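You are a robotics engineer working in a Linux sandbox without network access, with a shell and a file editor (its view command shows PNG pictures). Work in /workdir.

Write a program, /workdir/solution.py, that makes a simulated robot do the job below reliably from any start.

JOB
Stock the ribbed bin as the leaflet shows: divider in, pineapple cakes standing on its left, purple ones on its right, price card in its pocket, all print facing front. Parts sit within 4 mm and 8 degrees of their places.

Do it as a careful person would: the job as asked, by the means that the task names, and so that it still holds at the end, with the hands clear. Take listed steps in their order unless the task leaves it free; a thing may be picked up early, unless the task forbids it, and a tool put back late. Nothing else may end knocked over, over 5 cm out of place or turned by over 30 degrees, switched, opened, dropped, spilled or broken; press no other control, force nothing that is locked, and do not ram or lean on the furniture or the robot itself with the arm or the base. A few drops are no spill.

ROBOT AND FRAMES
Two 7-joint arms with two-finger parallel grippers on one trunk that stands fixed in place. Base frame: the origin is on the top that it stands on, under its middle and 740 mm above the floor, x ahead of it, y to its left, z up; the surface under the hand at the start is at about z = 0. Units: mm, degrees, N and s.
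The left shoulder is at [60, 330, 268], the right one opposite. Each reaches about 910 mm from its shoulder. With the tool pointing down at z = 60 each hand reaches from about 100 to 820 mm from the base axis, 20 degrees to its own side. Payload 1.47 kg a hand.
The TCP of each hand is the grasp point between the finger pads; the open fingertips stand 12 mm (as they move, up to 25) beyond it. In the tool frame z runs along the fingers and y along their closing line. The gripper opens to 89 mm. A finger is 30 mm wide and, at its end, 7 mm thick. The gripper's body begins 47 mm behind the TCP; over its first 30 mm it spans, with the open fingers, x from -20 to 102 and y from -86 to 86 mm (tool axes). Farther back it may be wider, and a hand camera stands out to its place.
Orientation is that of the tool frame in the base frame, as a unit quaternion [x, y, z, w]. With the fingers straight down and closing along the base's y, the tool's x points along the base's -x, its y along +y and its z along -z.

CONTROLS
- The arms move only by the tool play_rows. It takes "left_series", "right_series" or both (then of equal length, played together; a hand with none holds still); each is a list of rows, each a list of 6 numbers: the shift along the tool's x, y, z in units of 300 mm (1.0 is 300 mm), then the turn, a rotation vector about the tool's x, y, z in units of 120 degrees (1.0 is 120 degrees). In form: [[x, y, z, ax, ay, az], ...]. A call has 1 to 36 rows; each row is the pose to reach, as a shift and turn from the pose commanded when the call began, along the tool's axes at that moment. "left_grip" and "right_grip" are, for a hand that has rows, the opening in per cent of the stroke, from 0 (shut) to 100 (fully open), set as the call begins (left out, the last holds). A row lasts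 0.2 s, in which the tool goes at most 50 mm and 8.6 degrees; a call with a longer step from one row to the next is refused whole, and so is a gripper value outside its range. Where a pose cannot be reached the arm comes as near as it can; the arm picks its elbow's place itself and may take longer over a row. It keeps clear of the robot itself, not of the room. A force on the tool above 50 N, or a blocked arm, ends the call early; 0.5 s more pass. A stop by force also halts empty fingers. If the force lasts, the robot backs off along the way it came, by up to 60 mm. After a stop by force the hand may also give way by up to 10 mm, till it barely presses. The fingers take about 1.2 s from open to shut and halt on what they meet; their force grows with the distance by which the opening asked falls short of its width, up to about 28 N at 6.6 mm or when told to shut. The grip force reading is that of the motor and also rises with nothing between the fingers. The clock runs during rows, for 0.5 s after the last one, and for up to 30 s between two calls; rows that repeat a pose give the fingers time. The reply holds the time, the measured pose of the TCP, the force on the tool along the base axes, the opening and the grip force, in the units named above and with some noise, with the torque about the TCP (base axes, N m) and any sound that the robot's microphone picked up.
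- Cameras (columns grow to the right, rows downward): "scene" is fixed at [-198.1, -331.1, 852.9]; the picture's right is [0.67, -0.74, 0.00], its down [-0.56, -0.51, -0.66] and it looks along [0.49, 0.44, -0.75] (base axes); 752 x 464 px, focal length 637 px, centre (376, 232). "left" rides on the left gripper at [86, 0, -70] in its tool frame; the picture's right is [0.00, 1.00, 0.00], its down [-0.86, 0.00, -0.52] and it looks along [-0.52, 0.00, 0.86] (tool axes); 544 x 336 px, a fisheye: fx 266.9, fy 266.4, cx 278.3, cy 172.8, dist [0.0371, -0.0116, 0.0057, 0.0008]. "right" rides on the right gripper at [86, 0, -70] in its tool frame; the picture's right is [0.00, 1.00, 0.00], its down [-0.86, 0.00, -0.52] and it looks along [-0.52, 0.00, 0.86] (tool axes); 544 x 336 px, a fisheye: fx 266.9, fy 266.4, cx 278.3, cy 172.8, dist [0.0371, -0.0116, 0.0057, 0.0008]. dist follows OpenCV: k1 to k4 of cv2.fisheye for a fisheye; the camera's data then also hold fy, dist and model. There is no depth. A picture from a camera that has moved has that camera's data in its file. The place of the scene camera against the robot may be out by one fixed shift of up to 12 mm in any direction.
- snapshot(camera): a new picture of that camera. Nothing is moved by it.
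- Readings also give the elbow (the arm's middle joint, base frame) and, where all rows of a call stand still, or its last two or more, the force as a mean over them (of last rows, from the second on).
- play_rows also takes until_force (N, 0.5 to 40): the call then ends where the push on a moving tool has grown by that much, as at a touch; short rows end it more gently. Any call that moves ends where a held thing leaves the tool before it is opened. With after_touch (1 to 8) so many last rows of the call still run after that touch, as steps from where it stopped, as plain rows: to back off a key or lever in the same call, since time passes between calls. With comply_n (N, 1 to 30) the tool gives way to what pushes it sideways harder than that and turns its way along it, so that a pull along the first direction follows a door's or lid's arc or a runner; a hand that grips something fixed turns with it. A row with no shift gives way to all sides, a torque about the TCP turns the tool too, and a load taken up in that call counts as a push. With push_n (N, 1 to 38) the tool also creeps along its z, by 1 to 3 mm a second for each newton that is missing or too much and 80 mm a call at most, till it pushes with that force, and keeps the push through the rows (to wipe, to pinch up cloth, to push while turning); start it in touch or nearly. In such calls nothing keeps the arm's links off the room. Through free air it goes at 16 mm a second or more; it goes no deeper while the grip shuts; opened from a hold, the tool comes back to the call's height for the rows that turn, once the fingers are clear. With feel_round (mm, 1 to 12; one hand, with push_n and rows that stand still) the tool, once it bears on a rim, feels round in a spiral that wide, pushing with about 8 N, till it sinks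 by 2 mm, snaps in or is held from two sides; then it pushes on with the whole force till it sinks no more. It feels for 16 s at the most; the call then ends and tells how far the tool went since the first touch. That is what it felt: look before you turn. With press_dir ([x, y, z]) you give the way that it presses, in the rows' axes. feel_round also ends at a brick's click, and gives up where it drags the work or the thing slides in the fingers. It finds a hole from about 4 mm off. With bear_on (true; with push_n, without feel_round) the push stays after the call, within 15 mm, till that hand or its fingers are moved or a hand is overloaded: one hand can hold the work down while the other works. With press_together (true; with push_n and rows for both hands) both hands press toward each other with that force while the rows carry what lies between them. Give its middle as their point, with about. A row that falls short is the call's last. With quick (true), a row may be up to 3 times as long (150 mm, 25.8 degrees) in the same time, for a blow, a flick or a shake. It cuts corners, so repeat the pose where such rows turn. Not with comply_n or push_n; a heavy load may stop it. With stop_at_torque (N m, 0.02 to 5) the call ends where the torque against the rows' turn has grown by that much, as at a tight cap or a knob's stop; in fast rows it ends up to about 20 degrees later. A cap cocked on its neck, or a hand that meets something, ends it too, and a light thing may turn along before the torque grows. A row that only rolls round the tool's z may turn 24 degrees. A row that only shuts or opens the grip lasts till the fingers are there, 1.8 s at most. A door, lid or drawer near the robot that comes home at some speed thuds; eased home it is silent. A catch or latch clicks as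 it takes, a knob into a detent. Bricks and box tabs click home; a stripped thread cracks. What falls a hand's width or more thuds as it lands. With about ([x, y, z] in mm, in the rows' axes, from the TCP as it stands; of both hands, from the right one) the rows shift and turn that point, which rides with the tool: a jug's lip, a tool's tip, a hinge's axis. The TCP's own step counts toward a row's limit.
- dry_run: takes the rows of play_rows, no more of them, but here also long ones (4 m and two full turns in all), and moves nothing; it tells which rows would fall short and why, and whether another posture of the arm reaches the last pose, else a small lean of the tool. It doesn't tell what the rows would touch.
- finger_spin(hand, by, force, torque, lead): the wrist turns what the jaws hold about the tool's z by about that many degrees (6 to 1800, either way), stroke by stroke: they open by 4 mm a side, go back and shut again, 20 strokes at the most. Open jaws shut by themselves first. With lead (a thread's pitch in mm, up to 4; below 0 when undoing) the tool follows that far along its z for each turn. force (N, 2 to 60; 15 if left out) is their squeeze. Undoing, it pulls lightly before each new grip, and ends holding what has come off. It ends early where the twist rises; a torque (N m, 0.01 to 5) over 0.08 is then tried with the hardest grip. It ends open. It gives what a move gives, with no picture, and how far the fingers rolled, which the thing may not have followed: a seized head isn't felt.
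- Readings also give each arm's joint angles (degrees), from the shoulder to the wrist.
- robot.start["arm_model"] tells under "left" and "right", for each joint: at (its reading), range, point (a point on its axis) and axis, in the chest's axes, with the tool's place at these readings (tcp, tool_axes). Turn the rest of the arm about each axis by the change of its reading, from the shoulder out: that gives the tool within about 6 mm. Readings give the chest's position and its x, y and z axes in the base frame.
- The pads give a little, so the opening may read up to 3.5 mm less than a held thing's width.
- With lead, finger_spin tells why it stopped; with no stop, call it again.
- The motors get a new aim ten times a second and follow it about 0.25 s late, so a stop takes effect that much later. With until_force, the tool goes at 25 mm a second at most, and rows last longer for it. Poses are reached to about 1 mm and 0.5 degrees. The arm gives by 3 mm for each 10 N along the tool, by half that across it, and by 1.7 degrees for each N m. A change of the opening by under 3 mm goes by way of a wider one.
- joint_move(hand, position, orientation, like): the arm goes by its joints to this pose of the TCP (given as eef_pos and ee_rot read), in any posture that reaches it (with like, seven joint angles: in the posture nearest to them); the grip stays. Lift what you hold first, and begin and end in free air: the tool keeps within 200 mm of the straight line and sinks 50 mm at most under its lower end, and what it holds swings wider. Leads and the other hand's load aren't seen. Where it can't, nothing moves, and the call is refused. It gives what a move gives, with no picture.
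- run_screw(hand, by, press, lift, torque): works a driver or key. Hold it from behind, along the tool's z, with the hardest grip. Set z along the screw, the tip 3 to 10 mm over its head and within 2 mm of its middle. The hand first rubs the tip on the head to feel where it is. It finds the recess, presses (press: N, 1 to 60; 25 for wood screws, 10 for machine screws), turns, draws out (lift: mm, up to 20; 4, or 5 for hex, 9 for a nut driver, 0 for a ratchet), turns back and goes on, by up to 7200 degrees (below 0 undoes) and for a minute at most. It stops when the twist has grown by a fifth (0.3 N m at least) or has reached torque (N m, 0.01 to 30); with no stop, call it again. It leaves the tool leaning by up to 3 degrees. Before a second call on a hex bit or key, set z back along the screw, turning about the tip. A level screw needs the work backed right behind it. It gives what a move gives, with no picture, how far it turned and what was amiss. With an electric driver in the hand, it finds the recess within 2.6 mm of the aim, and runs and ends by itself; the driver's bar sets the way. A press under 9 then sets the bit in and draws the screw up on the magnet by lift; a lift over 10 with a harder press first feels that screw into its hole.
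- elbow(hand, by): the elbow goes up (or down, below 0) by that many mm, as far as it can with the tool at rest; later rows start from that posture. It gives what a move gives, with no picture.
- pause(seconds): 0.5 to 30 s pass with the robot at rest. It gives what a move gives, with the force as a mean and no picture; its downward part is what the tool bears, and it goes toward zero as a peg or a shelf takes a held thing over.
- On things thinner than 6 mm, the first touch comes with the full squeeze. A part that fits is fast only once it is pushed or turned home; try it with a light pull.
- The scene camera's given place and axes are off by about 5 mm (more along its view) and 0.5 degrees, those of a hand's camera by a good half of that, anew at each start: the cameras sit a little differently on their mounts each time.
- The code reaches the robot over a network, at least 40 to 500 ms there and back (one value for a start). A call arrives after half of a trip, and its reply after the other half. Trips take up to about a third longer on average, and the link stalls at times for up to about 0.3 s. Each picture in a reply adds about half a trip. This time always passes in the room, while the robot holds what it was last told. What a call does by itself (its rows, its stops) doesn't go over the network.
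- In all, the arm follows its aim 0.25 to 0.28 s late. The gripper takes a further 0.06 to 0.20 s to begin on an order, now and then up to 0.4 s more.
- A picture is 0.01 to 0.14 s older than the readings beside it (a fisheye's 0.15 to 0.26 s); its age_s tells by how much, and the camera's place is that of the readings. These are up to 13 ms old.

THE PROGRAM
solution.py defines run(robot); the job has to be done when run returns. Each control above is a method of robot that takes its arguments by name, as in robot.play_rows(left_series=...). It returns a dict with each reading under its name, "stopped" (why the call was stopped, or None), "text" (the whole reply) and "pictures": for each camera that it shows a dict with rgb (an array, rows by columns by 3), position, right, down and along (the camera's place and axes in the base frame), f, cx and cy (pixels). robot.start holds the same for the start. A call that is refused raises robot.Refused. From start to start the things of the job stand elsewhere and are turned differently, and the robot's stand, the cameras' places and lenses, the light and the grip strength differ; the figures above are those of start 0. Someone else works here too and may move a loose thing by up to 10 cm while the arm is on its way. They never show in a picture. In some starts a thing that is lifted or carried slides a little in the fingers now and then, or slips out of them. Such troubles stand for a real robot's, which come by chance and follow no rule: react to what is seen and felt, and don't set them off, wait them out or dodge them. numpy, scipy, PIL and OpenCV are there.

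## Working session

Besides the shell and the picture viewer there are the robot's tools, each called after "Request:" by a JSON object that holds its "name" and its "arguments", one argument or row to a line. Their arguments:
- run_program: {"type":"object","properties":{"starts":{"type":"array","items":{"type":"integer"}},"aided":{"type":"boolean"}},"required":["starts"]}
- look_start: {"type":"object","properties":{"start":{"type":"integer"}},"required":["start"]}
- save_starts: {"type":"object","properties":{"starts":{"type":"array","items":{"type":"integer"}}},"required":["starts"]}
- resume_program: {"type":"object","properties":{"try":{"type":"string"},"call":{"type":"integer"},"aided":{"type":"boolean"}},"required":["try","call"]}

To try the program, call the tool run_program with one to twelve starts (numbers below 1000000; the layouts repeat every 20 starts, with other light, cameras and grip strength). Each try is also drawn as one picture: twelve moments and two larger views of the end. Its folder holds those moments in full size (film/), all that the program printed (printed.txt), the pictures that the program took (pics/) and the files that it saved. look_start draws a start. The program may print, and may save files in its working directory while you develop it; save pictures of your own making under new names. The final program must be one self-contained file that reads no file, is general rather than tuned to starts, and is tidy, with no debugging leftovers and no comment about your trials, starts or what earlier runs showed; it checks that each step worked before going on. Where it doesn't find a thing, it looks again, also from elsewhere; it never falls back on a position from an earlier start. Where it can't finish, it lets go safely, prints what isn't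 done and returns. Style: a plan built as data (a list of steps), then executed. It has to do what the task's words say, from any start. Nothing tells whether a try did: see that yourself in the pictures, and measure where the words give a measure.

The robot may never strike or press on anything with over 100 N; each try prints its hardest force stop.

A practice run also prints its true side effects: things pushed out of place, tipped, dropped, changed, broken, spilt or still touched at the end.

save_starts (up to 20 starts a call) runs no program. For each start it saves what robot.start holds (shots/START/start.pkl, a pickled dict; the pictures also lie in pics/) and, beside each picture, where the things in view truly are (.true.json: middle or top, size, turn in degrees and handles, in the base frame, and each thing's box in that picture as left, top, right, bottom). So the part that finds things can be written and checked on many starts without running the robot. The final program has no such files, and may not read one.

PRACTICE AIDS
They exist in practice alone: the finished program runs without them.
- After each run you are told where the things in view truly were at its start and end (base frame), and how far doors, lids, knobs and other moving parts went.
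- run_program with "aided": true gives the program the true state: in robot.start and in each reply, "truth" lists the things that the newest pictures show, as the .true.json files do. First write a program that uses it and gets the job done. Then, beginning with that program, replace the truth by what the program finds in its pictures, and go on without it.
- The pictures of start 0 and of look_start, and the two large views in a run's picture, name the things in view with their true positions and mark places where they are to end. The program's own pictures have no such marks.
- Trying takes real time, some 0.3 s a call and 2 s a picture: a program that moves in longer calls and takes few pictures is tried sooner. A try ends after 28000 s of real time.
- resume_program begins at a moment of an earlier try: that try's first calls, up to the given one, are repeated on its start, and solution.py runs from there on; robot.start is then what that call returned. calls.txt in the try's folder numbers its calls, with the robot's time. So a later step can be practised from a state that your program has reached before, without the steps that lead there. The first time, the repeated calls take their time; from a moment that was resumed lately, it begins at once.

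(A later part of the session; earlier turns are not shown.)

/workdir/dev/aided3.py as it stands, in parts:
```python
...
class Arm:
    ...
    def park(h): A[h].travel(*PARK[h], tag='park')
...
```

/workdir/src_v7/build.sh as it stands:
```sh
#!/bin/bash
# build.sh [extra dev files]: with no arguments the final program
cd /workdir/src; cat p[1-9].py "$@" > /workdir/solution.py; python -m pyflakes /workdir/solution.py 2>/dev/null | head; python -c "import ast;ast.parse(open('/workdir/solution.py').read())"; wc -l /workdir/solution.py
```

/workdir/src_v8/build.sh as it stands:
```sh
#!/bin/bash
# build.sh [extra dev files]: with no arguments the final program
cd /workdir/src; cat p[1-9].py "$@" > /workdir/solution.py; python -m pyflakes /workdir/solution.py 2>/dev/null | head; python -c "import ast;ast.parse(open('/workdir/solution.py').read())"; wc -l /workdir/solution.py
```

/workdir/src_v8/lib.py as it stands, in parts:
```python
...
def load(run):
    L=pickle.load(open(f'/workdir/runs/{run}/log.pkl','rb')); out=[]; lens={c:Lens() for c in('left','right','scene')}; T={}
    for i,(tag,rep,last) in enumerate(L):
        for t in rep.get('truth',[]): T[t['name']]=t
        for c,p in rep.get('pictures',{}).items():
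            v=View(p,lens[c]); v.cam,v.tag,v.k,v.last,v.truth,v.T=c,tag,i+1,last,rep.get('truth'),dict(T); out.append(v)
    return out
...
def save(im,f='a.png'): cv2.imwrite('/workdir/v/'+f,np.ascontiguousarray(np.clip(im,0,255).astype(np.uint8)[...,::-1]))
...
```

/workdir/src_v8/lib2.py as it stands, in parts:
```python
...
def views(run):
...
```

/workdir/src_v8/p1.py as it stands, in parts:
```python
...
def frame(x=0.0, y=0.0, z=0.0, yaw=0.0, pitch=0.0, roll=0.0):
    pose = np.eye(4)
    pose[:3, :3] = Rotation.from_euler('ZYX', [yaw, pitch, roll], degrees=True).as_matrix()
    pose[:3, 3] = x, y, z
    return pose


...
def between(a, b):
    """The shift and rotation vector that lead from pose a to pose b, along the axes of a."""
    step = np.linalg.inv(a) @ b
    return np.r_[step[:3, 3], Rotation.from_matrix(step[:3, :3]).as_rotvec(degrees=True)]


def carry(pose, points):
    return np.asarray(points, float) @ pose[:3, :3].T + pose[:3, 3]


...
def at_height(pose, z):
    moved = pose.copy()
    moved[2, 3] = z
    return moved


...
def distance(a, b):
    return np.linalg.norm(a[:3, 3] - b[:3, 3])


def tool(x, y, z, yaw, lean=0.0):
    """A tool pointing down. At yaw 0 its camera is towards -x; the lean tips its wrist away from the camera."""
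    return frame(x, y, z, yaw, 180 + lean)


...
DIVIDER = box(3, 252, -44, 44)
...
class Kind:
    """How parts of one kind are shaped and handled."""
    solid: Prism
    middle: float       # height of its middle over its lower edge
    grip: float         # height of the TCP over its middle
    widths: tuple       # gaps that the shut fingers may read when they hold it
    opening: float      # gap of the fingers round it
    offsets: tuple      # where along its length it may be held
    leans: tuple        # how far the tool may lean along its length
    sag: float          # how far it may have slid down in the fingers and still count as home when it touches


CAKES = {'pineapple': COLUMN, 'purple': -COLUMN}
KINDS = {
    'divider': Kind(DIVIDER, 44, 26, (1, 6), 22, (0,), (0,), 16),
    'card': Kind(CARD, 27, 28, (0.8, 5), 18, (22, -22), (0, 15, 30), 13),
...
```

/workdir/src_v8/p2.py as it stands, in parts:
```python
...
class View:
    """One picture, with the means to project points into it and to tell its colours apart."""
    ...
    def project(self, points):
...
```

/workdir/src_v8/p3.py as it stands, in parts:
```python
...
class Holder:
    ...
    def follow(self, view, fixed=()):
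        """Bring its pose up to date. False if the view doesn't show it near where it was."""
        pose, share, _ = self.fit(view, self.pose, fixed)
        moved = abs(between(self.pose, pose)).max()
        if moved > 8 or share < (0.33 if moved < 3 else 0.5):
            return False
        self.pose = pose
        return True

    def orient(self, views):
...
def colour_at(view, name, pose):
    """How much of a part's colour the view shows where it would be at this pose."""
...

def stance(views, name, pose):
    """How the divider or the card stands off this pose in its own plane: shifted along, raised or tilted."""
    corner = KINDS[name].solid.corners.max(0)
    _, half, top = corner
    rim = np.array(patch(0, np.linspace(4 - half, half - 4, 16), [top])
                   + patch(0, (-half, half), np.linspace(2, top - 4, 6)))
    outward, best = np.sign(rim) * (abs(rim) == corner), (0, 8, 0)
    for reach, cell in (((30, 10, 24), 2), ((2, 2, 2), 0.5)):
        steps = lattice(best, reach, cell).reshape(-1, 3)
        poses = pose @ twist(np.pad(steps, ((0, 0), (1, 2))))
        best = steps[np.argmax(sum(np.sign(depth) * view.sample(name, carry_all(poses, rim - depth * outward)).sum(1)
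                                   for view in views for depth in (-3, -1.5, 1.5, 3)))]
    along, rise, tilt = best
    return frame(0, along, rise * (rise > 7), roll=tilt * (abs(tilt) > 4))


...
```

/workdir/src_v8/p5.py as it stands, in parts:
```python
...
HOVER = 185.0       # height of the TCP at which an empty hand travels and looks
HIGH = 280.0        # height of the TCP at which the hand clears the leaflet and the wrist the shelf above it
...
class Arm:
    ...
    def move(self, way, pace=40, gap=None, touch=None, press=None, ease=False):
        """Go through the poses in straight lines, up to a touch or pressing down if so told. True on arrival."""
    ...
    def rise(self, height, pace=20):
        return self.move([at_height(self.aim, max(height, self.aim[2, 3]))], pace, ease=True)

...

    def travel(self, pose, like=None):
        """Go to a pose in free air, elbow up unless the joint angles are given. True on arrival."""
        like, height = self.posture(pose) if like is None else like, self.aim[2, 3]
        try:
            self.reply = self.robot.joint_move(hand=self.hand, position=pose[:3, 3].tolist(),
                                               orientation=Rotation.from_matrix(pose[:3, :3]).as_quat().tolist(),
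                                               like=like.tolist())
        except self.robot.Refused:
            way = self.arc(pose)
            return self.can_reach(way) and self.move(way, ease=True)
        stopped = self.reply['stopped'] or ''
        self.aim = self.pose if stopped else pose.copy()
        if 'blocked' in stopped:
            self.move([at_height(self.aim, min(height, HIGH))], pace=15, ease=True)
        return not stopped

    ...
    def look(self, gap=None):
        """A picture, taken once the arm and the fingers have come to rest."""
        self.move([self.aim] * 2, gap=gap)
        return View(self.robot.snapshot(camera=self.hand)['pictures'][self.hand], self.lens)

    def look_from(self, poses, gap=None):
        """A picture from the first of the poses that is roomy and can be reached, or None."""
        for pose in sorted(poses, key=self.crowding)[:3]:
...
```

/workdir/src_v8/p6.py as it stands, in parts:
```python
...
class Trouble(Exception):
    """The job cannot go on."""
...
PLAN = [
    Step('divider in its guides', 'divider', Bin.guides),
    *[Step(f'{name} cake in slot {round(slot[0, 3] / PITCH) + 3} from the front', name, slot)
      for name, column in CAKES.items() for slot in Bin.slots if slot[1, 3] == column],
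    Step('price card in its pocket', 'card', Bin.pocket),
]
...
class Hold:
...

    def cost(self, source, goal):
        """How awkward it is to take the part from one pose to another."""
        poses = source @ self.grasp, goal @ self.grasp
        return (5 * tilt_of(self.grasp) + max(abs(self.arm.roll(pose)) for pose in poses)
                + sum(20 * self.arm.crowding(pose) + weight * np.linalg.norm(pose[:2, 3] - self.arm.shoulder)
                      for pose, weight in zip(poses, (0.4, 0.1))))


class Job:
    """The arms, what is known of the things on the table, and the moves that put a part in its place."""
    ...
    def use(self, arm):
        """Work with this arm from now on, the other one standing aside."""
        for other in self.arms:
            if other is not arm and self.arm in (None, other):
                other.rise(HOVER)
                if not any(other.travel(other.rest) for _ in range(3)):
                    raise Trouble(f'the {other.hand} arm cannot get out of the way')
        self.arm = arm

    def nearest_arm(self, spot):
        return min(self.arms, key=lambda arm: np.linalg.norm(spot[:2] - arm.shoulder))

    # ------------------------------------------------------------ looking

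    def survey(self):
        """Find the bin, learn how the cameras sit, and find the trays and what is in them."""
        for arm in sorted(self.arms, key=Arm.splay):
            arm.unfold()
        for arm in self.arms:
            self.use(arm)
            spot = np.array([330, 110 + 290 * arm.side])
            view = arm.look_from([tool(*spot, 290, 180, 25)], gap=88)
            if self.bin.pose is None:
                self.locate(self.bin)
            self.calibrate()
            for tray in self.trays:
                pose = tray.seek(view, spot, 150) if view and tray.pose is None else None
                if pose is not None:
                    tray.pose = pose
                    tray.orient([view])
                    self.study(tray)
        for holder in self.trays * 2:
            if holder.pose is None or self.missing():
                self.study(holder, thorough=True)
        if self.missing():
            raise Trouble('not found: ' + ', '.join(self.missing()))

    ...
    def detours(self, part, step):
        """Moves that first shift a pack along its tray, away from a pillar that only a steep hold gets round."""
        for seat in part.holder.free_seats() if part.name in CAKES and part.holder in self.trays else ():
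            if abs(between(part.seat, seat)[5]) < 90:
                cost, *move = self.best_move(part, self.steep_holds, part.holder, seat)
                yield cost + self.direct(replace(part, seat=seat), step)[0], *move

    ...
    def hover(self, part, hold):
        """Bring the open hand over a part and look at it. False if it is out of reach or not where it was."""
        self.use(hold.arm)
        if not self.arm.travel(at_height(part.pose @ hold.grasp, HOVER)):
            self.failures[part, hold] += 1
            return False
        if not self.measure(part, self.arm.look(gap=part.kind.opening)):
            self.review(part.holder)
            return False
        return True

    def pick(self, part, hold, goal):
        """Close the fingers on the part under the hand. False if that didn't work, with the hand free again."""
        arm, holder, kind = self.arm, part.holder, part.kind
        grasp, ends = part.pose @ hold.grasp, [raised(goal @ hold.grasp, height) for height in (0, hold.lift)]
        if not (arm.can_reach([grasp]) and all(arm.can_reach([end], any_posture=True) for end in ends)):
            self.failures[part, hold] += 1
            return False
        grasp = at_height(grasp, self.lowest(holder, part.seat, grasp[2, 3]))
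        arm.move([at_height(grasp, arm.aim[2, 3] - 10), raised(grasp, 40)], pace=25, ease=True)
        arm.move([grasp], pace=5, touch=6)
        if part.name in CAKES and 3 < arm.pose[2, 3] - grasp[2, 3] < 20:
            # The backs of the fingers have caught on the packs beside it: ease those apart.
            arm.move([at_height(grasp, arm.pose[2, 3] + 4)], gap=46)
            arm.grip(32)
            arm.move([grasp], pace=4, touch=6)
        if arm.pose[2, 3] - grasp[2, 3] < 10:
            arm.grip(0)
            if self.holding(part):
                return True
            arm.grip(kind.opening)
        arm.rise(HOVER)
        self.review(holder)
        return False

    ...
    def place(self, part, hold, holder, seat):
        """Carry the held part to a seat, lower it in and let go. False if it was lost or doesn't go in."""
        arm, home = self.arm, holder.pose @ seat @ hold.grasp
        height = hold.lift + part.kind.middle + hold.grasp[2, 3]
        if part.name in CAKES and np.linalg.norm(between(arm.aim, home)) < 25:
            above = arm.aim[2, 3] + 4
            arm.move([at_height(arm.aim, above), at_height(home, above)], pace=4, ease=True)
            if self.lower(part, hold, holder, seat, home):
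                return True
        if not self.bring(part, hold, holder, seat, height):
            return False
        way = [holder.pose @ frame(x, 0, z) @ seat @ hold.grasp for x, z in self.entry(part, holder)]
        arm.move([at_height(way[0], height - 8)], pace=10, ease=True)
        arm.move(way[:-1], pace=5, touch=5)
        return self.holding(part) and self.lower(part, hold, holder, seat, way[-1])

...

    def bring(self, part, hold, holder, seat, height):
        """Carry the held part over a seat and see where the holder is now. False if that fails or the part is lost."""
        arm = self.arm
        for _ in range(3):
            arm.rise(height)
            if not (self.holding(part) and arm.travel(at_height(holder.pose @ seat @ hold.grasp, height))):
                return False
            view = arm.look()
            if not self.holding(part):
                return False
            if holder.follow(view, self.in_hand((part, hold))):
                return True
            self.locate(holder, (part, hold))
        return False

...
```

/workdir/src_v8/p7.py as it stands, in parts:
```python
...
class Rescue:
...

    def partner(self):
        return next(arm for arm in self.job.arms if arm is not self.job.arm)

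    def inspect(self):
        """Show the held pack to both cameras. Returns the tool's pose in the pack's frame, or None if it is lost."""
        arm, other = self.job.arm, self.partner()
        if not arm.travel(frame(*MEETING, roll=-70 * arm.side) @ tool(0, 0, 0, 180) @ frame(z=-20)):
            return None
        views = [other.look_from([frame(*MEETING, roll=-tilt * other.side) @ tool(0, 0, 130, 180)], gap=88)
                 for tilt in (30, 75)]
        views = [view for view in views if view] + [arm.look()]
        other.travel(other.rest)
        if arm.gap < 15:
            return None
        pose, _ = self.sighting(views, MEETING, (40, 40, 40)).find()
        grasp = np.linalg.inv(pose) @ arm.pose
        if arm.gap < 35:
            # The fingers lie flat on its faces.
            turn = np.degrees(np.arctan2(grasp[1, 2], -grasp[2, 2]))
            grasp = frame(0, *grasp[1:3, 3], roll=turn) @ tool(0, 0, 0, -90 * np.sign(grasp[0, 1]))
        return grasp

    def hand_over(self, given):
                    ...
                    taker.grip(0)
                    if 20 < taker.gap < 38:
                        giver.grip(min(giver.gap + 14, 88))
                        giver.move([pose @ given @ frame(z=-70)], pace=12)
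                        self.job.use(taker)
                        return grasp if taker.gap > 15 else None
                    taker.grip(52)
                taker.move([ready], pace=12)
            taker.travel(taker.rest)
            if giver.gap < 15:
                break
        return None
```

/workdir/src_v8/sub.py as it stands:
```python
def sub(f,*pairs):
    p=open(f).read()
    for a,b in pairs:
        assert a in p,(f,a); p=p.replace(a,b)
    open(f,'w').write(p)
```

```bash
cd /workdir && cat src/p2.py; ls src; cat src/sub.py
```

```text
# ---------------------------------------------------------------- pictures

def ramp(value, low, high):
    return np.clip((value - low) / (high - low), 0, 1)


@dataclass
class Lens:
    """What is learnt about one camera: the colour that it gives the table, and how it sits off its mount."""
    table: np.ndarray = None
    mount: tuple = (0.0,) * 6
    known: bool = False


class View:
    """One picture, with the means to project points into it and to tell its colours apart."""

    def __init__(self, picture, lens):
        self.picture, self.lens = picture, lens
        left, _, right = np.linalg.svd(np.array([picture['right'], picture['down'], picture['along']], float).T)
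        self.nominal = frame(*picture['position'])
        self.nominal[:3, :3] = left @ right
        self.rgb = picture['rgb'].astype(np.float32)
        if lens.table is None:
            lens.table = self.table_colour()

    def table_colour(self):
        pixels = self.rgb.reshape(-1, 3)
        pixels = pixels[(pixels.min(1) > 30) & (pixels.max(1) < 1.45 * pixels.min(1))]
        colour = np.median(pixels, 0)
        for _ in range(5):
            tint = np.log(pixels / colour)
            tint = abs(tint - tint.mean(1, keepdims=True)).max(1)
            colour = np.median(pixels[tint <= max(0.04, np.percentile(tint, 20))], 0)
        return colour

    @property
    def pose(self):
        return self.nominal @ twist(self.lens.mount)

    @property
    def eye(self):
        return self.pose[:3, 3]

    def project(self, points):
        picture, ray = self.picture, local(self.pose, points)
        radius = np.hypot(ray[..., 0], ray[..., 1]) + 1e-9
        angle = np.arctan2(radius, ray[..., 2])
        if 'dist' in picture:
            bent = angle * np.polyval([*picture['dist'][::-1], 1], angle ** 2)
        else:
            bent = np.tan(np.minimum(angle, 1.4))
        focal = [picture['f'], picture.get('fy', picture['f'])]
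        return ray[..., :2] * (bent / radius)[..., None] * focal + [picture['cx'], picture['cy']]

    def inside(self, pixels, margin=2):
        return ((pixels >= margin) & (pixels <= np.array(self.rgb.shape[1::-1]) - 1 - margin)).all(-1)

    def sample(self, name, points):
        """A map's values where the points show; zero outside the picture."""
        pixels = self.project(points).astype(np.float32)
        flat = pixels.reshape(-1, pixels.shape[-2], 2)
        return cv2.remap(self.maps[name], flat, None, cv2.INTER_LINEAR).reshape(pixels.shape[:-1])

    @cached_property
    def maps(self):
        """Maps of the picture, each high where its namesake shows."""
        red, green, blue = cv2.split((cv2.GaussianBlur(self.rgb, (0, 0), 0.6) + 2) / self.lens.table.astype(np.float32))
        total = red + green + blue
        warm, cool = (red - green) / total, (blue - (red + green) / 2) / total
        lilac = ((red + blue) / 2 - green) / total
        lit = ramp(np.maximum(red, blue), 0.2, 0.3)
        strength = np.hypot(warm, cool)
        hue = np.degrees(np.arctan2(cool, warm)) + 28 * strength

        def hues(low, high, soft=3):
            return ramp(hue, low - soft, low + soft) * ramp(hue, high + soft, high - soft) * lit

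        maps = {
            'light': total / 3,
            'cool': cool * lit,
            'divider edge': red - green,
            'blue edge': (blue - red) * 1.5,
            'brown edge': red - blue,
            'pineapple cake': red - 0.7 * blue,
            'purple cake': 1.5 * red - 1.6 * green + 0.5 * blue,
            'grey': ramp(strength, 0.07, 0.04) * ramp(total, 1.2, 1.6),
            'blue': hues(103, 142) * ramp(strength, 0.03, 0.16),
            'brown': hues(-53, -39) * ramp(strength, 0.04, 0.15) * ramp(strength, 0.31, 0.26),
            'purple': hues(18, 80) * ramp(strength, 0.04, 0.12),
            'pineapple': (hues(-72, -42, 2) * ramp(strength - 0.014 * (hue + 47), 0.22, 0.28)
                          * ramp(strength, 0.08, 0.14)),
            'divider': hues(-41, -24, 2) * ramp(warm, 0.14, 0.28),
            'card': ramp(lilac, 0.008, 0.018) * ramp(strength, 0.12, 0.08) * ramp(total, 1.6, 2),
            'lime': hues(-108, -84) * ramp(strength, 0.05, 0.15),
            'dark': 1 - lit,
        }
        relief = maps['light'] / cv2.medianBlur((maps['light'] * 100).clip(1, 255).astype(np.uint8), 31) * 100 - 1
        maps['ridge'] = relief.clip(-0.15, 0.15) / 0.15 * maps['grey']
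        for tray in ('blue', 'brown'):
            maps[tray + ' tray'] = maps[tray] - maps['grey']
        return {name: values.astype(np.float32) for name, values in maps.items()}


# ---------------------------------------------------------------- finding things

MOUNT_DOUBT = (2, 2, 3, 0.15, 0.15, 0.15)


def search(view, marks, centre, reach, yaws, cell=2.5):
    """Coarse poses of an upright thing, best first. Marks are level patches: (map, z, weight, x, y, dx, dy)."""
    size = int(max(np.hypot(abs(x) + dx / 2, abs(y) + dy / 2) for *_, x, y, dx, dy in marks) / cell) + 1
    steps = np.arange(-size - int(reach / cell), size + int(reach / cell) + 1) * cell
    grid = np.stack(np.meshgrid(steps + centre[0], steps + centre[1]), -1)
    layers = {key: view.sample(key[0], np.insert(grid, 2, key[1], axis=2)) for key in {mark[:2] for mark in marks}}
    found = []
    for yaw in yaws:
        stencils = {key: np.zeros((2 * size + 1,) * 2, np.float32) for key in layers}
        for name, z, weight, x, y, dx, dy in marks:
            corners = carry(frame(yaw=yaw), [(x + i * dx / 2, y + j * dy / 2, 0)
                                             for i, j in ((-1, -1), (1, -1), (1, 1), (-1, 1))])
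            cv2.fillConvexPoly(stencils[name, z], np.int32((corners[:, :2] / cell + size) * 16), weight, shift=4)
        score = sum(cv2.matchTemplate(layers[key], stencils[key], cv2.TM_CCORR) for key in layers)
        _, best, _, (i, j) = cv2.minMaxLoc(score)
        total = sum(abs(stencil).sum() for stencil in stencils.values())
        found.append((best / total, frame(*grid[j + size, i + size], 0, yaw)))
    return sorted(found, key=first, reverse=True)


def edge_points(view, solid, pose):
    """Points on a solid's edges that the view should show, each with a point along and a point inside the edge."""
    sight = local(pose, view.eye) - solid.points
    sight /= np.linalg.norm(sight, axis=1, keepdims=True)
    upper, lower = (sight * solid.upper).sum(1) > 0.03, (sight * solid.lower).sum(1) > 0.03
    inward = -solid.upper - solid.lower
    shown = upper != lower
    if solid is RIB:
        shown = upper & (solid.upper[:, 2] > 0.1)
        inward = solid.upper * (solid.upper * solid.lower).sum(1, keepdims=True) - solid.lower
    steps = np.stack([np.zeros_like(inward), solid.tangents, inward], 1) / 10
    points = carry(pose, (solid.points[:, None] + steps)[shown])
    return points[view.inside(view.project(points[:, 0]), 4)]


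def match_edges(view, name, points, span):
    """Where the map rises most steeply across each edge point: (pixels, normals, weights, usable)."""
    here, along, inner = view.project(points).transpose(1, 0, 2)
    normal = (along - here)[:, ::-1] * [-1, 1]
    normal *= (np.sign((normal * (inner - here)).sum(1)) / np.linalg.norm(normal, axis=1).clip(1e-9))[:, None]
    steps = np.arange(-span - 1, span + 1.01, 0.25)
    across = (here[:, None] + steps[:, None] * normal[:, None]).transpose(2, 0, 1)[::-1]
    profile = map_coordinates(view.maps[name], across, order=1, mode='nearest')
    rise = profile[:, 8:] - profile[:, :-8]
    peak = rise.argmax(1)
    index, rows = peak.clip(1, rise.shape[1] - 2), np.arange(len(peak))
    before, top, after = rise[rows, index - 1], rise[rows, index], rise[rows, index + 1]
    offset = steps[index + 4] + 0.125 * (before - after) / np.minimum(before - 2 * top + after, -1e-6)
    full = 0.2
    weight = np.where((peak == index) & (top > full / 4), np.minimum(top / full, 1), 0)
    usable = map_coordinates(view.maps['dark'], across, order=1, mode='nearest').max(1) < 0.5
    return here + offset[:, None].clip(-span, span) * normal, normal, weight, usable


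def tame(misfit, scale):
    """Misfits, shrunk where they exceed the scale so that stray matches count for little."""
    return np.sign(misfit) * scale * np.sqrt(np.log1p((misfit / scale) ** 2))


def fit_edges(views, solids, pose, slack, blockers=(), fixed=(), spans=(7, 4, 2.5, 1.5), lens=None):
    """Lay a thing's edges onto the views. Returns its pose and two measures of how well the views bear it out.

    These are the share of edge points borne out in both directions, and by how many they outnumber the others.
    solids are (solid, pose in the thing, map); blockers ride with the thing and fixed ones stand in the room.
    slack is the doubt in each of the pose's six freedoms. With a lens, its mount is fitted as well.
    """
    slack = np.array(slack, float)
    free = np.flatnonzero(slack)
    doubt = np.r_[slack[free], MOUNT_DOUBT if lens else []]
    guess = np.r_[np.zeros(len(free)), lens.mount if lens else []]

    def posed(numbers):
        step = np.zeros(6)
        step[free] = numbers[:len(free)]
        if lens:
            lens.mount = numbers[len(free):]
        return pose @ twist(step)

    def misfit(numbers):
        now = posed(numbers)
        return np.concatenate([((view.project(carry(now, points)) - pixels) * normal).sum(1)
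                               for view, points, pixels, normal in matches])

    for span in spans:
        now, matches, weights, axes = posed(guess), [], [], []
        hiding = placed(now, blockers) + list(fixed)
        for view, name in itertools.product(views, sorted({name for *_, name in solids})):
            points = np.concatenate([edge_points(view, solid, now @ where)
                                     for solid, where, its in solids if its == name])
            for solid, where in hiding:
                points = points[~solid.hides(where, points[:, 0], view.eye)]
            pixels, normal, weight, usable = match_edges(view, name, points, span)
            matches.append((view, local(now, points[usable, 0]), pixels[usable], normal[usable]))
            weights.append(weight[usable])
            axes.append(abs((points[usable, 1] - points[usable, 0]) @ now[:3, :3]).argmax(1))
        weights, axes = np.concatenate(weights), np.concatenate(axes)
        if np.count_nonzero(weights) < 12:
            return pose, 0.0, -np.inf
        scale = 0.15 * span + 0.1
        guess = least_squares(lambda numbers: np.r_[tame(misfit(numbers) * weights, scale), 0.5 * numbers / doubt],
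                              guess, x_scale=doubt, xtol=1e-4, ftol=1e-4).x
    borne, main = (abs(misfit(guess)) < 0.8) & (weights > 0), axes == np.bincount(axes).argmax()
    share = min(borne[group].sum() / max(group.sum(), 10) for group in (main, ~main))
    return posed(guess), share, borne.sum() - (~borne).sum()
build.sh
calls.py
card.py
cases
dip.py
drop.py
drop2.py
ev.py
ev2.py
ev3.py
ev4.py
evc.py
evt.py
fake.py
lib.py
lib2.py
lib3.py
mkbin.py
mkcard.py
mkfull.py
mkset.py
mount.pkl
only_survey.py
opening.py
p1.py
p2.py
p3.py
p4.py
p5.py
p6.py
p7.py
p8.py
pr.sh
pushtest.py
replay.py
set.pkl
shelf.py
spy.py
state.py
steep.py
sub.py
t1.py
t10.py
t11.py
t12.py
t13.py
t14.py
t15.py
t15b.py
t16.py
t17.py
t18.py
t19.py
t2.py
t20.py
t21.py
t22.py
t23.py
t24.py
t25.py
t26.py
t27.py
t28.py
t29.py
t3.py
t30.py
t31.py
t32.py
t33.py
t34.py
t35.py
t36.py
t37.py
t4.py
t40.py
t41.py
t42.py
t43.py
t44.py
t45.py
t46.py
t47.py
t5.py
t50.py
t51.py
t52.py
t53.py
t54.py
t55.py
t56.py
t57.py
t6.py
t7.py
t8.py
t9.py
unfold.py
x1.py
x2.py
x3.py
def sub(f,*pairs):
    p=open(f).read()
    for a,b in pairs:
        assert a in p,(f,a); p=p.replace(a,b)
    open(f,'w').write(p)
```

```bash
cd /workdir && cat > /tmp/sag.py <<'E'
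import pickle,glob,numpy as np
out=[]
for f in sorted(glob.glob('runs/*/log.pkl')):
    try: log=pickle.load(open(f,'rb'))
    except Exception as e: continue
    if len(log[0])!=4: continue
    for i,(name,tag,kw,r) in enumerate(log):
        if name=='snapshot' and 'bring' in tag and 'locate' not in tag and 'pictures' in r:
            h=kw['camera']; gap=r[h+'_finger_gap']; z=r[h+'_eef_pos'][2]
            if gap<6 and gap>0.8:
                kind='divider' if z>194 and gap>2.0 and abs(z-200)<3 and abs(r[h+'_ee_rot'][2])+abs(r[h+'_ee_rot'][3])<.05 else 'card'
                zs=[(e[1].split('.')[-2:],e[3][h+'_eef_pos'][2],bool(e[3]['stopped'])) for e in log[i+1:i+5] if e[0]=='play_rows']
                low=[a for a in zs if 'lower' in a[0]]
                out.append(dict(f=f,i=i,kind=kind,gap=gap,z=z,touch=low[0][1] if low else None,pic=r['pictures'][h],hand=h,pos=r[h+'_eef_pos'],rot=r[h+'_ee_rot']))
pickle.dump(out,open('/tmp/sag.pkl','wb'))
for k in('divider','card'):
    o=[x for x in out if x['kind']==k]; print(k,len(o)); print(' '.join('%s:%s'%(x['f'][5:-8].replace('_start','/'),x['touch']) for x in o))
E
python /tmp/sag.py
```

```text
Traceback (most recent call last):
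  File "/tmp/sag.py", line 9, in <module>
    h=kw['camera']; gap=r[h+'_finger_gap']; z=r[h+'_eef_pos'][2]
                        ~^^^^^^^^^^^^^^^^^
KeyError: 'left_finger_gap'
```

```bash
cd /workdir && sed -i "s/h=kw\['camera'\]; gap/pic=r['pictures'][kw['camera']]; r=log[i-1][3]; h=kw['camera']; gap/; s/pic=r\['pictures'\]\[h\],/pic=pic,/" /tmp/sag.py && python /tmp/sag.py
```

```text
divider 57
027/624:76.5 027/628:73.7 027/638:72.7 027/641:74.5 027/646:74.7 027/649:73.3 031/649:125.8 031/649:79.1 031/649:73.0 031/651:75.1 031/653:100.5 031/653:103.4 031/653:71.7 031/655:128.9 031/655:86.6 031/655:71.7 031/657:165.5 031/657:88.9 031/657:71.4 031/658:101.6 031/658:98.9 031/658:70.6 032/700:75.1 032/701:73.7 032/702:73.3 032/703:74.2 032/704:79.8 032/705:73.4 032/706:74.3 032/707:74.4 032/708:156.6 032/708:78.8 032/708:73.6 032/709:73.6 035/710:73.8 035/711:73.2 035/712:73.9 035/713:73.5 035/714:73.3 035/715:74.2 035/716:74.7 035/717:73.8 035/718:73.7 035/719:74.3 036/624:74.5 036/638:72.6 036/641:73.9 036/723:74.0 044/2030:73.8 044/2037:73.5 048/2040:74.5 048/2042:73.8 048/2050:73.7 049/2060:74.6 049/2070:73.2 049/2071:74.6 049/2074:76.9
card 54
027/628:115.5 027/628:118.3 027/628:96.2 027/638:95.6 027/641:92.6 027/646:None 027/646:108.0 027/646:113.9 027/646:92.5 027/649:109.4 027/649:97.9 031/649:113.9 031/651:115.5 031/653:114.6 031/655:118.7 031/657:122.2 031/657:90.5 031/657:97.1 031/658:114.3 032/700:107.9 032/701:108.0 032/702:92.3 032/703:93.5 032/704:92.9 032/705:110.5 032/706:94.3 032/707:92.1 032/708:94.4 032/709:92.6 035/710:92.0 035/711:93.1 035/712:93.3 035/713:92.9 035/714:109.6 035/715:95.9 035/716:93.0 035/717:95.8 035/718:93.3 035/719:92.8 036/624:None 036/624:93.7 036/638:93.2 036/641:85.7 036/641:68.4 036/641:95.1 036/723:None 036/723:92.8 044/2037:96.4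 048/2042:92.2 048/2050:94.1 049/2060:93.1 049/2070:93.7 049/2071:94.0 049/2074:108.5
```

```bash
cd /workdir/src && python - <<'E'
from sub import sub
sub('p1.py',
 ("""    sag: float          # how far it may have slid down in the fingers and still count as home when it touches
""","""    sag: float          # how far it may have slid down in the fingers and still count as home when it touches
    slide: float = 0    # how much higher it is carried, in case it slides down in the fingers on the way
"""),
 ("Kind(DIVIDER, 44, 26, (1, 6), 22, (0,), (0,), 16)","Kind(DIVIDER, 44, 8, (1, 6), 22, (0,), (0,), 16, slide=50)"))
sub('p3.py',
 ('''def stance(views, name, pose):
    """How the divider or the card stands off this pose in its own plane: shifted along, raised or tilted."""''',
  '''def stance(views, name, pose, rises=(-2, 18)):
    """How the divider or the card is off this pose in its own plane: shifted along, higher or lower, or tilted."""'''),
 ("(abs(rim) == corner), (0, 8, 0)","(abs(rim) == corner), (0, np.mean(rises), 0)"),
 ("((30, 10, 24), 2)","((30, np.ptp(rises) / 2, 24), 2)"),
 ("rise * (rise > 7)","rise * (abs(rise) > 7)"))
sub('p5.py',
 ('''        self.move([self.aim] * 2, gap=gap)
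        return View(''','''        self.move([self.aim] * 2, gap=gap)
        return self.picture()

    def picture(self):
        return View('''),
 ('''    def travel(self, pose, like=None):''','''    def park(self):
        """Go to rest, unless it is there. False if it cannot."""
        if distance(self.aim, self.rest) < 1:
            return True
        self.rise(HOVER)
        return any(self.travel(self.rest) for _ in range(3))

    def travel(self, pose, like=None):'''))
sub('p6.py',
 ('''        for other in self.arms:
            if other is not arm and self.arm in (None, other):
                other.rise(HOVER)
                if not any(other.travel(other.rest) for _ in range(3)):
                    raise Trouble(f'the {other.hand} arm cannot get out of the way')
        self.arm = arm
''','''        self.arm = arm
        if not self.partner.park():
            raise Trouble(f'the {self.partner.hand} arm cannot get out of the way')

    @property
    def partner(self):
        return next(arm for arm in self.arms if arm is not self.arm)
'''),
 ('''        self.use(hold.arm)
        if not self.arm.travel(at_height(part.pose''','''        self.use(hold.arm)
        if part.name == 'divider':
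            self.watch()
        if not self.arm.travel(at_height(part.pose'''),
 ('''    def pick(self, part, hold, goal):''','''    def watch(self):
        """Turn the camera of the idle hand to the space over the bin."""
        side = self.partner.side
        self.partner.travel(tool(340, self.bin.pose[1, 3] + 330 * side, HIGH, -90 * side, -45))

    def check_grasp(self, part, hold):
        """Bring the hold up to date if the idle hand sees that the part has slid in the fingers."""
        view, pose = self.partner.picture(), self.arm.pose @ np.linalg.inv(hold.grasp)
        slid = stance([view], part.name, pose, rises=(-62, 4))
        if np.linalg.norm(between(frame(), slid)) > 4 and colour_at(view, part.name, pose @ slid) > 0.5:
            print(f'The {part.name} has slid in the fingers.')
            hold.grasp[:] = np.linalg.inv(slid) @ hold.grasp

    def pick(self, part, hold, goal):'''),
 ('''        height = hold.lift + part.kind.middle + hold.grasp[2, 3]
        if part.name in CAKES and''','''        if part.name in CAKES and'''),
 ('''        if not self.bring(part, hold, holder, seat, height):
            return False''','''        if not self.bring(part, hold, holder, seat):
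            return False'''),
 ("at_height(way[0], height - 8)","at_height(way[0], hold.height(part) - 8)"),
 ('''    def bring(self, part, hold, holder, seat, height):''','''    def bring(self, part, hold, holder, seat):'''),
 ('''        arm = self.arm
        for _ in range(3):
            arm.rise(height)''','''        arm, height = self.arm, min(hold.height(part) + part.kind.slide, HIGH)
        for _ in range(3):
            arm.rise(height)'''),
 ('''                return False
            if holder.follow(view, self.in_hand''','''                return False
            if part.name == 'divider':
                self.check_grasp(part, hold)
            if holder.follow(view, self.in_hand'''),
 ('''    def cost(self, source, goal):''','''    def height(self, part):
        """The height of the TCP at which the part hangs clear of everything."""
        return self.lift + part.kind.middle + self.grasp[2, 3]

    def cost(self, source, goal):'''),
 ('''        for arm in self.arms:
            arm.rise(HOVER)
            if arm is self.arm:
                arm.travel(arm.rest)''','''        for arm in self.arms:
            arm.park()'''))
sub('p7.py',
 ('''    def partner(self):
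        return next(arm for arm in self.job.arms if arm is not self.job.arm)

''',''),
 ("self.job.arm, self.partner()","self.job.arm, self.job.partner"),
 ("        other.travel(other.rest)\n","        other.park()\n"),
 ("            taker.travel(taker.rest)\n","            taker.park()\n"))
E
cat > divtest.py <<'E'


# ================================================================ development only: the divider alone, with a wrong grip
del PLAN[1:]
_pick, _stance = Job.pick, stance
def _case(job):
    return [(0,0,0),(0,39,0),(0,25,0),(0,50,0),(10,15,0),(0,20,10),(0,0,0),(-8,30,-8)][CASE(job)]
def CASE(job): return int(round(job.arm.robot.start['left_eef_pos'][0]*10)) % 8 if FAKE else 0
def pick(job, part, hold, goal):
    y, z, r = _case(job); print('fake', y, z, r)
    keep = part.seat
    part.seat = part.seat @ frame(0, y, z, roll=r)
    try: ok = _pick(job, part, hold, goal)
    finally: part.seat = keep
    job.fake = y
    return ok
Job.pick = pick
def stance(views, name, pose, rises=(-2, 18)):
    r = _stance(views, name, pose, rises)
    if rises[0] < -10:
        print('hang', between(frame(), r).round(1), 'colour %.2f' % colour_at(views[0], name, pose @ r))
        im = views[0].picture['rgb'].copy()
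        for p in views[0].project(carry(pose @ r, DIVIDER.corners)): cv2.circle(im, tuple(np.int32(p)), 1, (0, 255, 0), -1)
        cv2.imwrite('hang%d.png' % len(_seen), im[..., ::-1]); _seen.append(1)
    return r
_seen = []
FAKE = False
E
./build.sh spy.py divtest.py
```

```text
1797 /workdir/solution.py
```

Request:
{"name": "run_program", "arguments": {
  "starts": [2107,2118]
}}

```text
start 2107: the program ran to its end; ended at 126 s after 79 calls; force stops 0; side effects: none; picture: runs/053_start2107/film.png
truly, at the start (base frame, mm): ribbed cake bin middle [333.0, 115.0, 53.0], turned -99.0 degrees; bin divider middle [385.0, 426.0, 52.0], turned -90.0 degrees; sleeved price card middle [385.0, -245.0, 37.0], turned -180.0 degrees; purple yam cake pack middle [297.0, 325.0, 45.0], turned -90.0 degrees; pineapple cake pack middle [341.0, 325.0, 45.0], turned -90.0 degrees; pineapple cake pack middle [385.0, 325.0, 45.0], turned 90.0 degrees; purple yam cake pack middle [429.0, 325.0, 45.0], turned -90.0 degrees; pineapple cake pack middle [473.0, 325.0, 45.0], turned -90.0 degrees; purple yam cake pack middle [297.0, -145.0, 45.0], turned 90.0 degrees; pineapple cake pack middle [341.0, -145.0, 45.0], turned -90.0 degrees; purple yam cake pack middle [385.0, -145.0, 45.0], turned -90.0 degrees; pineapple cake pack middle [429.0, -145.0, 45.0], turned -90.0 degrees; purple yam cake pack middle [473.0, -145.0, 45.0], turned -90.0 degrees; cake display leaflet middle [631.0, 101.0, 133.0], turned -91.0 degrees; brown cake tray middle [385.0, 360.0, 23.0], turned -90.0 degrees; blue cake tray middle [385.0, -180.0, 23.0], turned -90.0 degrees
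truly, at the end (base frame, mm): ribbed cake bin middle [337.0, 114.0, 53.0], turned -99.0 degrees; bin divider middle [342.0, 113.0, 48.0], turned -99.0 degrees; sleeved price card middle [385.0, -245.0, 37.0], turned -180.0 degrees; purple yam cake pack middle [297.0, 325.0, 45.0], turned -90.0 degrees; pineapple cake pack middle [341.0, 325.0, 45.0], turned -90.0 degrees; pineapple cake pack middle [385.0, 325.0, 45.0], turned 90.0 degrees; purple yam cake pack middle [429.0, 325.0, 45.0], turned -90.0 degrees; pineapple cake pack middle [473.0, 325.0, 45.0], turned -90.0 degrees; purple yam cake pack middle [297.0, -145.0, 45.0], turned 90.0 degrees; pineapple cake pack middle [341.0, -145.0, 45.0], turned -90.0 degrees; purple yam cake pack middle [385.0, -145.0, 45.0], turned -90.0 degrees; pineapple cake pack middle [429.0, -145.0, 45.0], turned -90.0 degrees; purple yam cake pack middle [473.0, -145.0, 45.0], turned -90.0 degrees; brown cake tray middle [385.0, 360.0, 23.0], turned -90.0 degrees; blue cake tray middle [385.0, -180.0, 23.0], turned -90.0 degrees
385.2, 426.3, 52.0, 89.8] left 90 0 off 0 -> True gap 2.7 t=87
hang [ 0. -1.  0.  0.  0.  0.] colour 0.86
    stock bin [345.0, 112.7, 0.0, -9.1]: di(-4,0.0|0.0)
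Done: divider in its guides
calls 80

start 2118: the program ran to its end; ended at 132 s after 78 calls; force stops 0; side effects: none; picture: runs/053_start2118/film.png
truly, at the start (base frame, mm): ribbed cake bin middle [338.0, 152.0, 53.0], turned 108.0 degrees; bin divider middle [382.0, 487.0, 52.0], turned -92.0 degrees; sleeved price card middle [385.0, -195.0, 37.0], turned -180.0 degrees; purple yam cake pack middle [291.0, 389.0, 45.0], turned -92.0 degrees; pineapple cake pack middle [335.0, 387.0, 45.0], turned -92.0 degrees; pineapple cake pack middle [379.0, 386.0, 45.0], turned 88.0 degrees; purple yam cake pack middle [423.0, 384.0, 45.0], turned -92.0 degrees; pineapple cake pack middle [467.0, 383.0, 45.0], turned -92.0 degrees; purple yam cake pack middle [297.0, -95.0, 45.0], turned 90.0 degrees; pineapple cake pack middle [341.0, -95.0, 45.0], turned -90.0 degrees; purple yam cake pack middle [385.0, -95.0, 45.0], turned -90.0 degrees; pineapple cake pack middle [429.0, -95.0, 45.0], turned -90.0 degrees; purple yam cake pack middle [473.0, -95.0, 45.0], turned -90.0 degrees; blue cake tray middle [385.0, -130.0, 23.0], turned -90.0 degrees; cake display leaflet middle [626.0, 140.0, 133.0], turned -90.0 degrees; brown cake tray middle [380.0, 421.0, 23.0], turned -92.0 degrees
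truly, at the end (base frame, mm): ribbed cake bin middle [334.0, 150.0, 53.0], turned 108.0 degrees; bin divider middle [329.0, 149.0, 48.0], turned -72.0 degrees; sleeved price card middle [385.0, -195.0, 37.0], turned -180.0 degrees; purple yam cake pack middle [291.0, 389.0, 45.0], turned -92.0 degrees; pineapple cake pack middle [335.0, 387.0, 45.0], turned -92.0 degrees; pineapple cake pack middle [379.0, 386.0, 45.0], turned 88.0 degrees; purple yam cake pack middle [423.0, 384.0, 45.0], turned -92.0 degrees; pineapple cake pack middle [467.0, 383.0, 45.0], turned -92.0 degrees; purple yam cake pack middle [297.0, -95.0, 45.0], turned 90.0 degrees; pineapple cake pack middle [341.0, -95.0, 45.0], turned -90.0 degrees; purple yam cake pack middle [385.0, -95.0, 45.0], turned -90.0 degrees; pineapple cake pack middle [429.0, -95.0, 45.0], turned -90.0 degrees; purple yam cake pack middle [473.0, -95.0, 45.0], turned -90.0 degrees; brown cake tray middle [380.0, 421.0, 23.0], turned -92.0 degrees; blue cake tray middle [385.0, -130.0, 23.0], turned -90.0 degrees
1.4, 486.3, 52.0, 87.9] left 90 0 off 0 -> True gap 2.5 t=91
hang [ 0. -2.  0.  0.  0.  0.] colour 0.85
    stock bin [325.1, 147.7, 0.0, -162.1]: di(-4,0.0|0.0)
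Done: divider in its guides
calls 79
```

```bash
cd /workdir && ls runs/053_start2107 && python - <<'E'
from PIL import Image
im=Image.new('RGB',(544*2,336*2))
for i,s in enumerate((2107,2118)):
    im.paste(Image.open(f'runs/053_start{s}/hang0.png'),(544*i,0))
    import glob
    f=sorted(glob.glob(f'runs/053_start{s}/pics/*_left.png'))[-3]
    im.paste(Image.open(f),(544*i,336))
im.save('/tmp/m.png')
E
cat runs/053_start2107/printed.txt | cut -c1-200 | head -30
```

```text
calls.txt
film
film.png
hang0.png
log.pkl
pics
printed.txt
solution.py
    cal 3 0.82 [340.9, 114.2, 0.0, -9.1] [2.2, 4.3, 2.7, -0.1, 0.2, 0.0]
    stock blue tray [384.7, -179.9, 0.0, -0.2]: pu'(-88,35.0|1.0) pi(-44,35.0|0.9) pu(0,35.0|1.3) pi(44,35.0|1.3) pu(88,35.0|0.8) ca(0,-65.0|0.9)
    cal 3 0.75 [341.1, 113.7, 0.0, -9.0] [2.0, 2.8, -0.8, -0.3, 0.1, 0.0]
    stock brown tray [384.9, 360.3, 0.0, 179.9]: pi'(-88,35.0|0.8) pu'(-44,35.0|0.9) pi(0,35.0|1.9) pi'(44,35.0|1.1) pu'(88,35.0|0.9) di(-0,-66.0|0.0)
fake 0 0 0
    pick divider [385.2, 426.3, 52.0, 89.8] left 90 0 off 0 -> True gap 2.7 t=87
hang [ 0. -1.  0.  0.  0.  0.] colour 0.86
    stock bin [345.0, 112.7, 0.0, -9.1]: di(-4,0.0|0.0)
Done: divider in its guides
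calls 80
                                                                                                                                                                                                        
```

View /tmp/m.png

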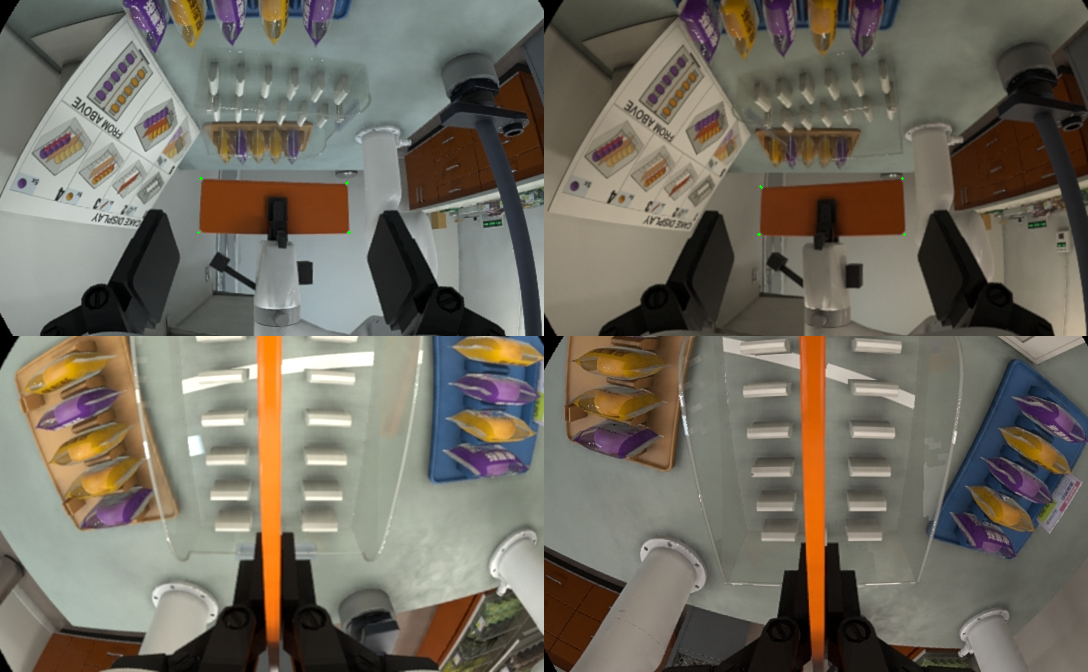

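```bash
cd /workdir/src && python - <<'E'
from sub import sub
sub('divtest.py',
 ("[(0,0,0),(0,39,0),(0,25,0),(0,50,0),(10,15,0),(0,20,10),(0,0,0),(-8,30,-8)][CASE(job)]","[(0,39,0),(0,52,0),(10,15,0),(0,25,10),(-8,35,-8)][CASE(job)]"),
 ("% 8 if","% 5 if"),("FAKE = False","FAKE = True"),
 ("finally: part.seat = keep","finally: part.seat = keep @ frame(0, y)"))
E
./build.sh spy.py divtest.py
```

```text
1797 /workdir/solution.py
```

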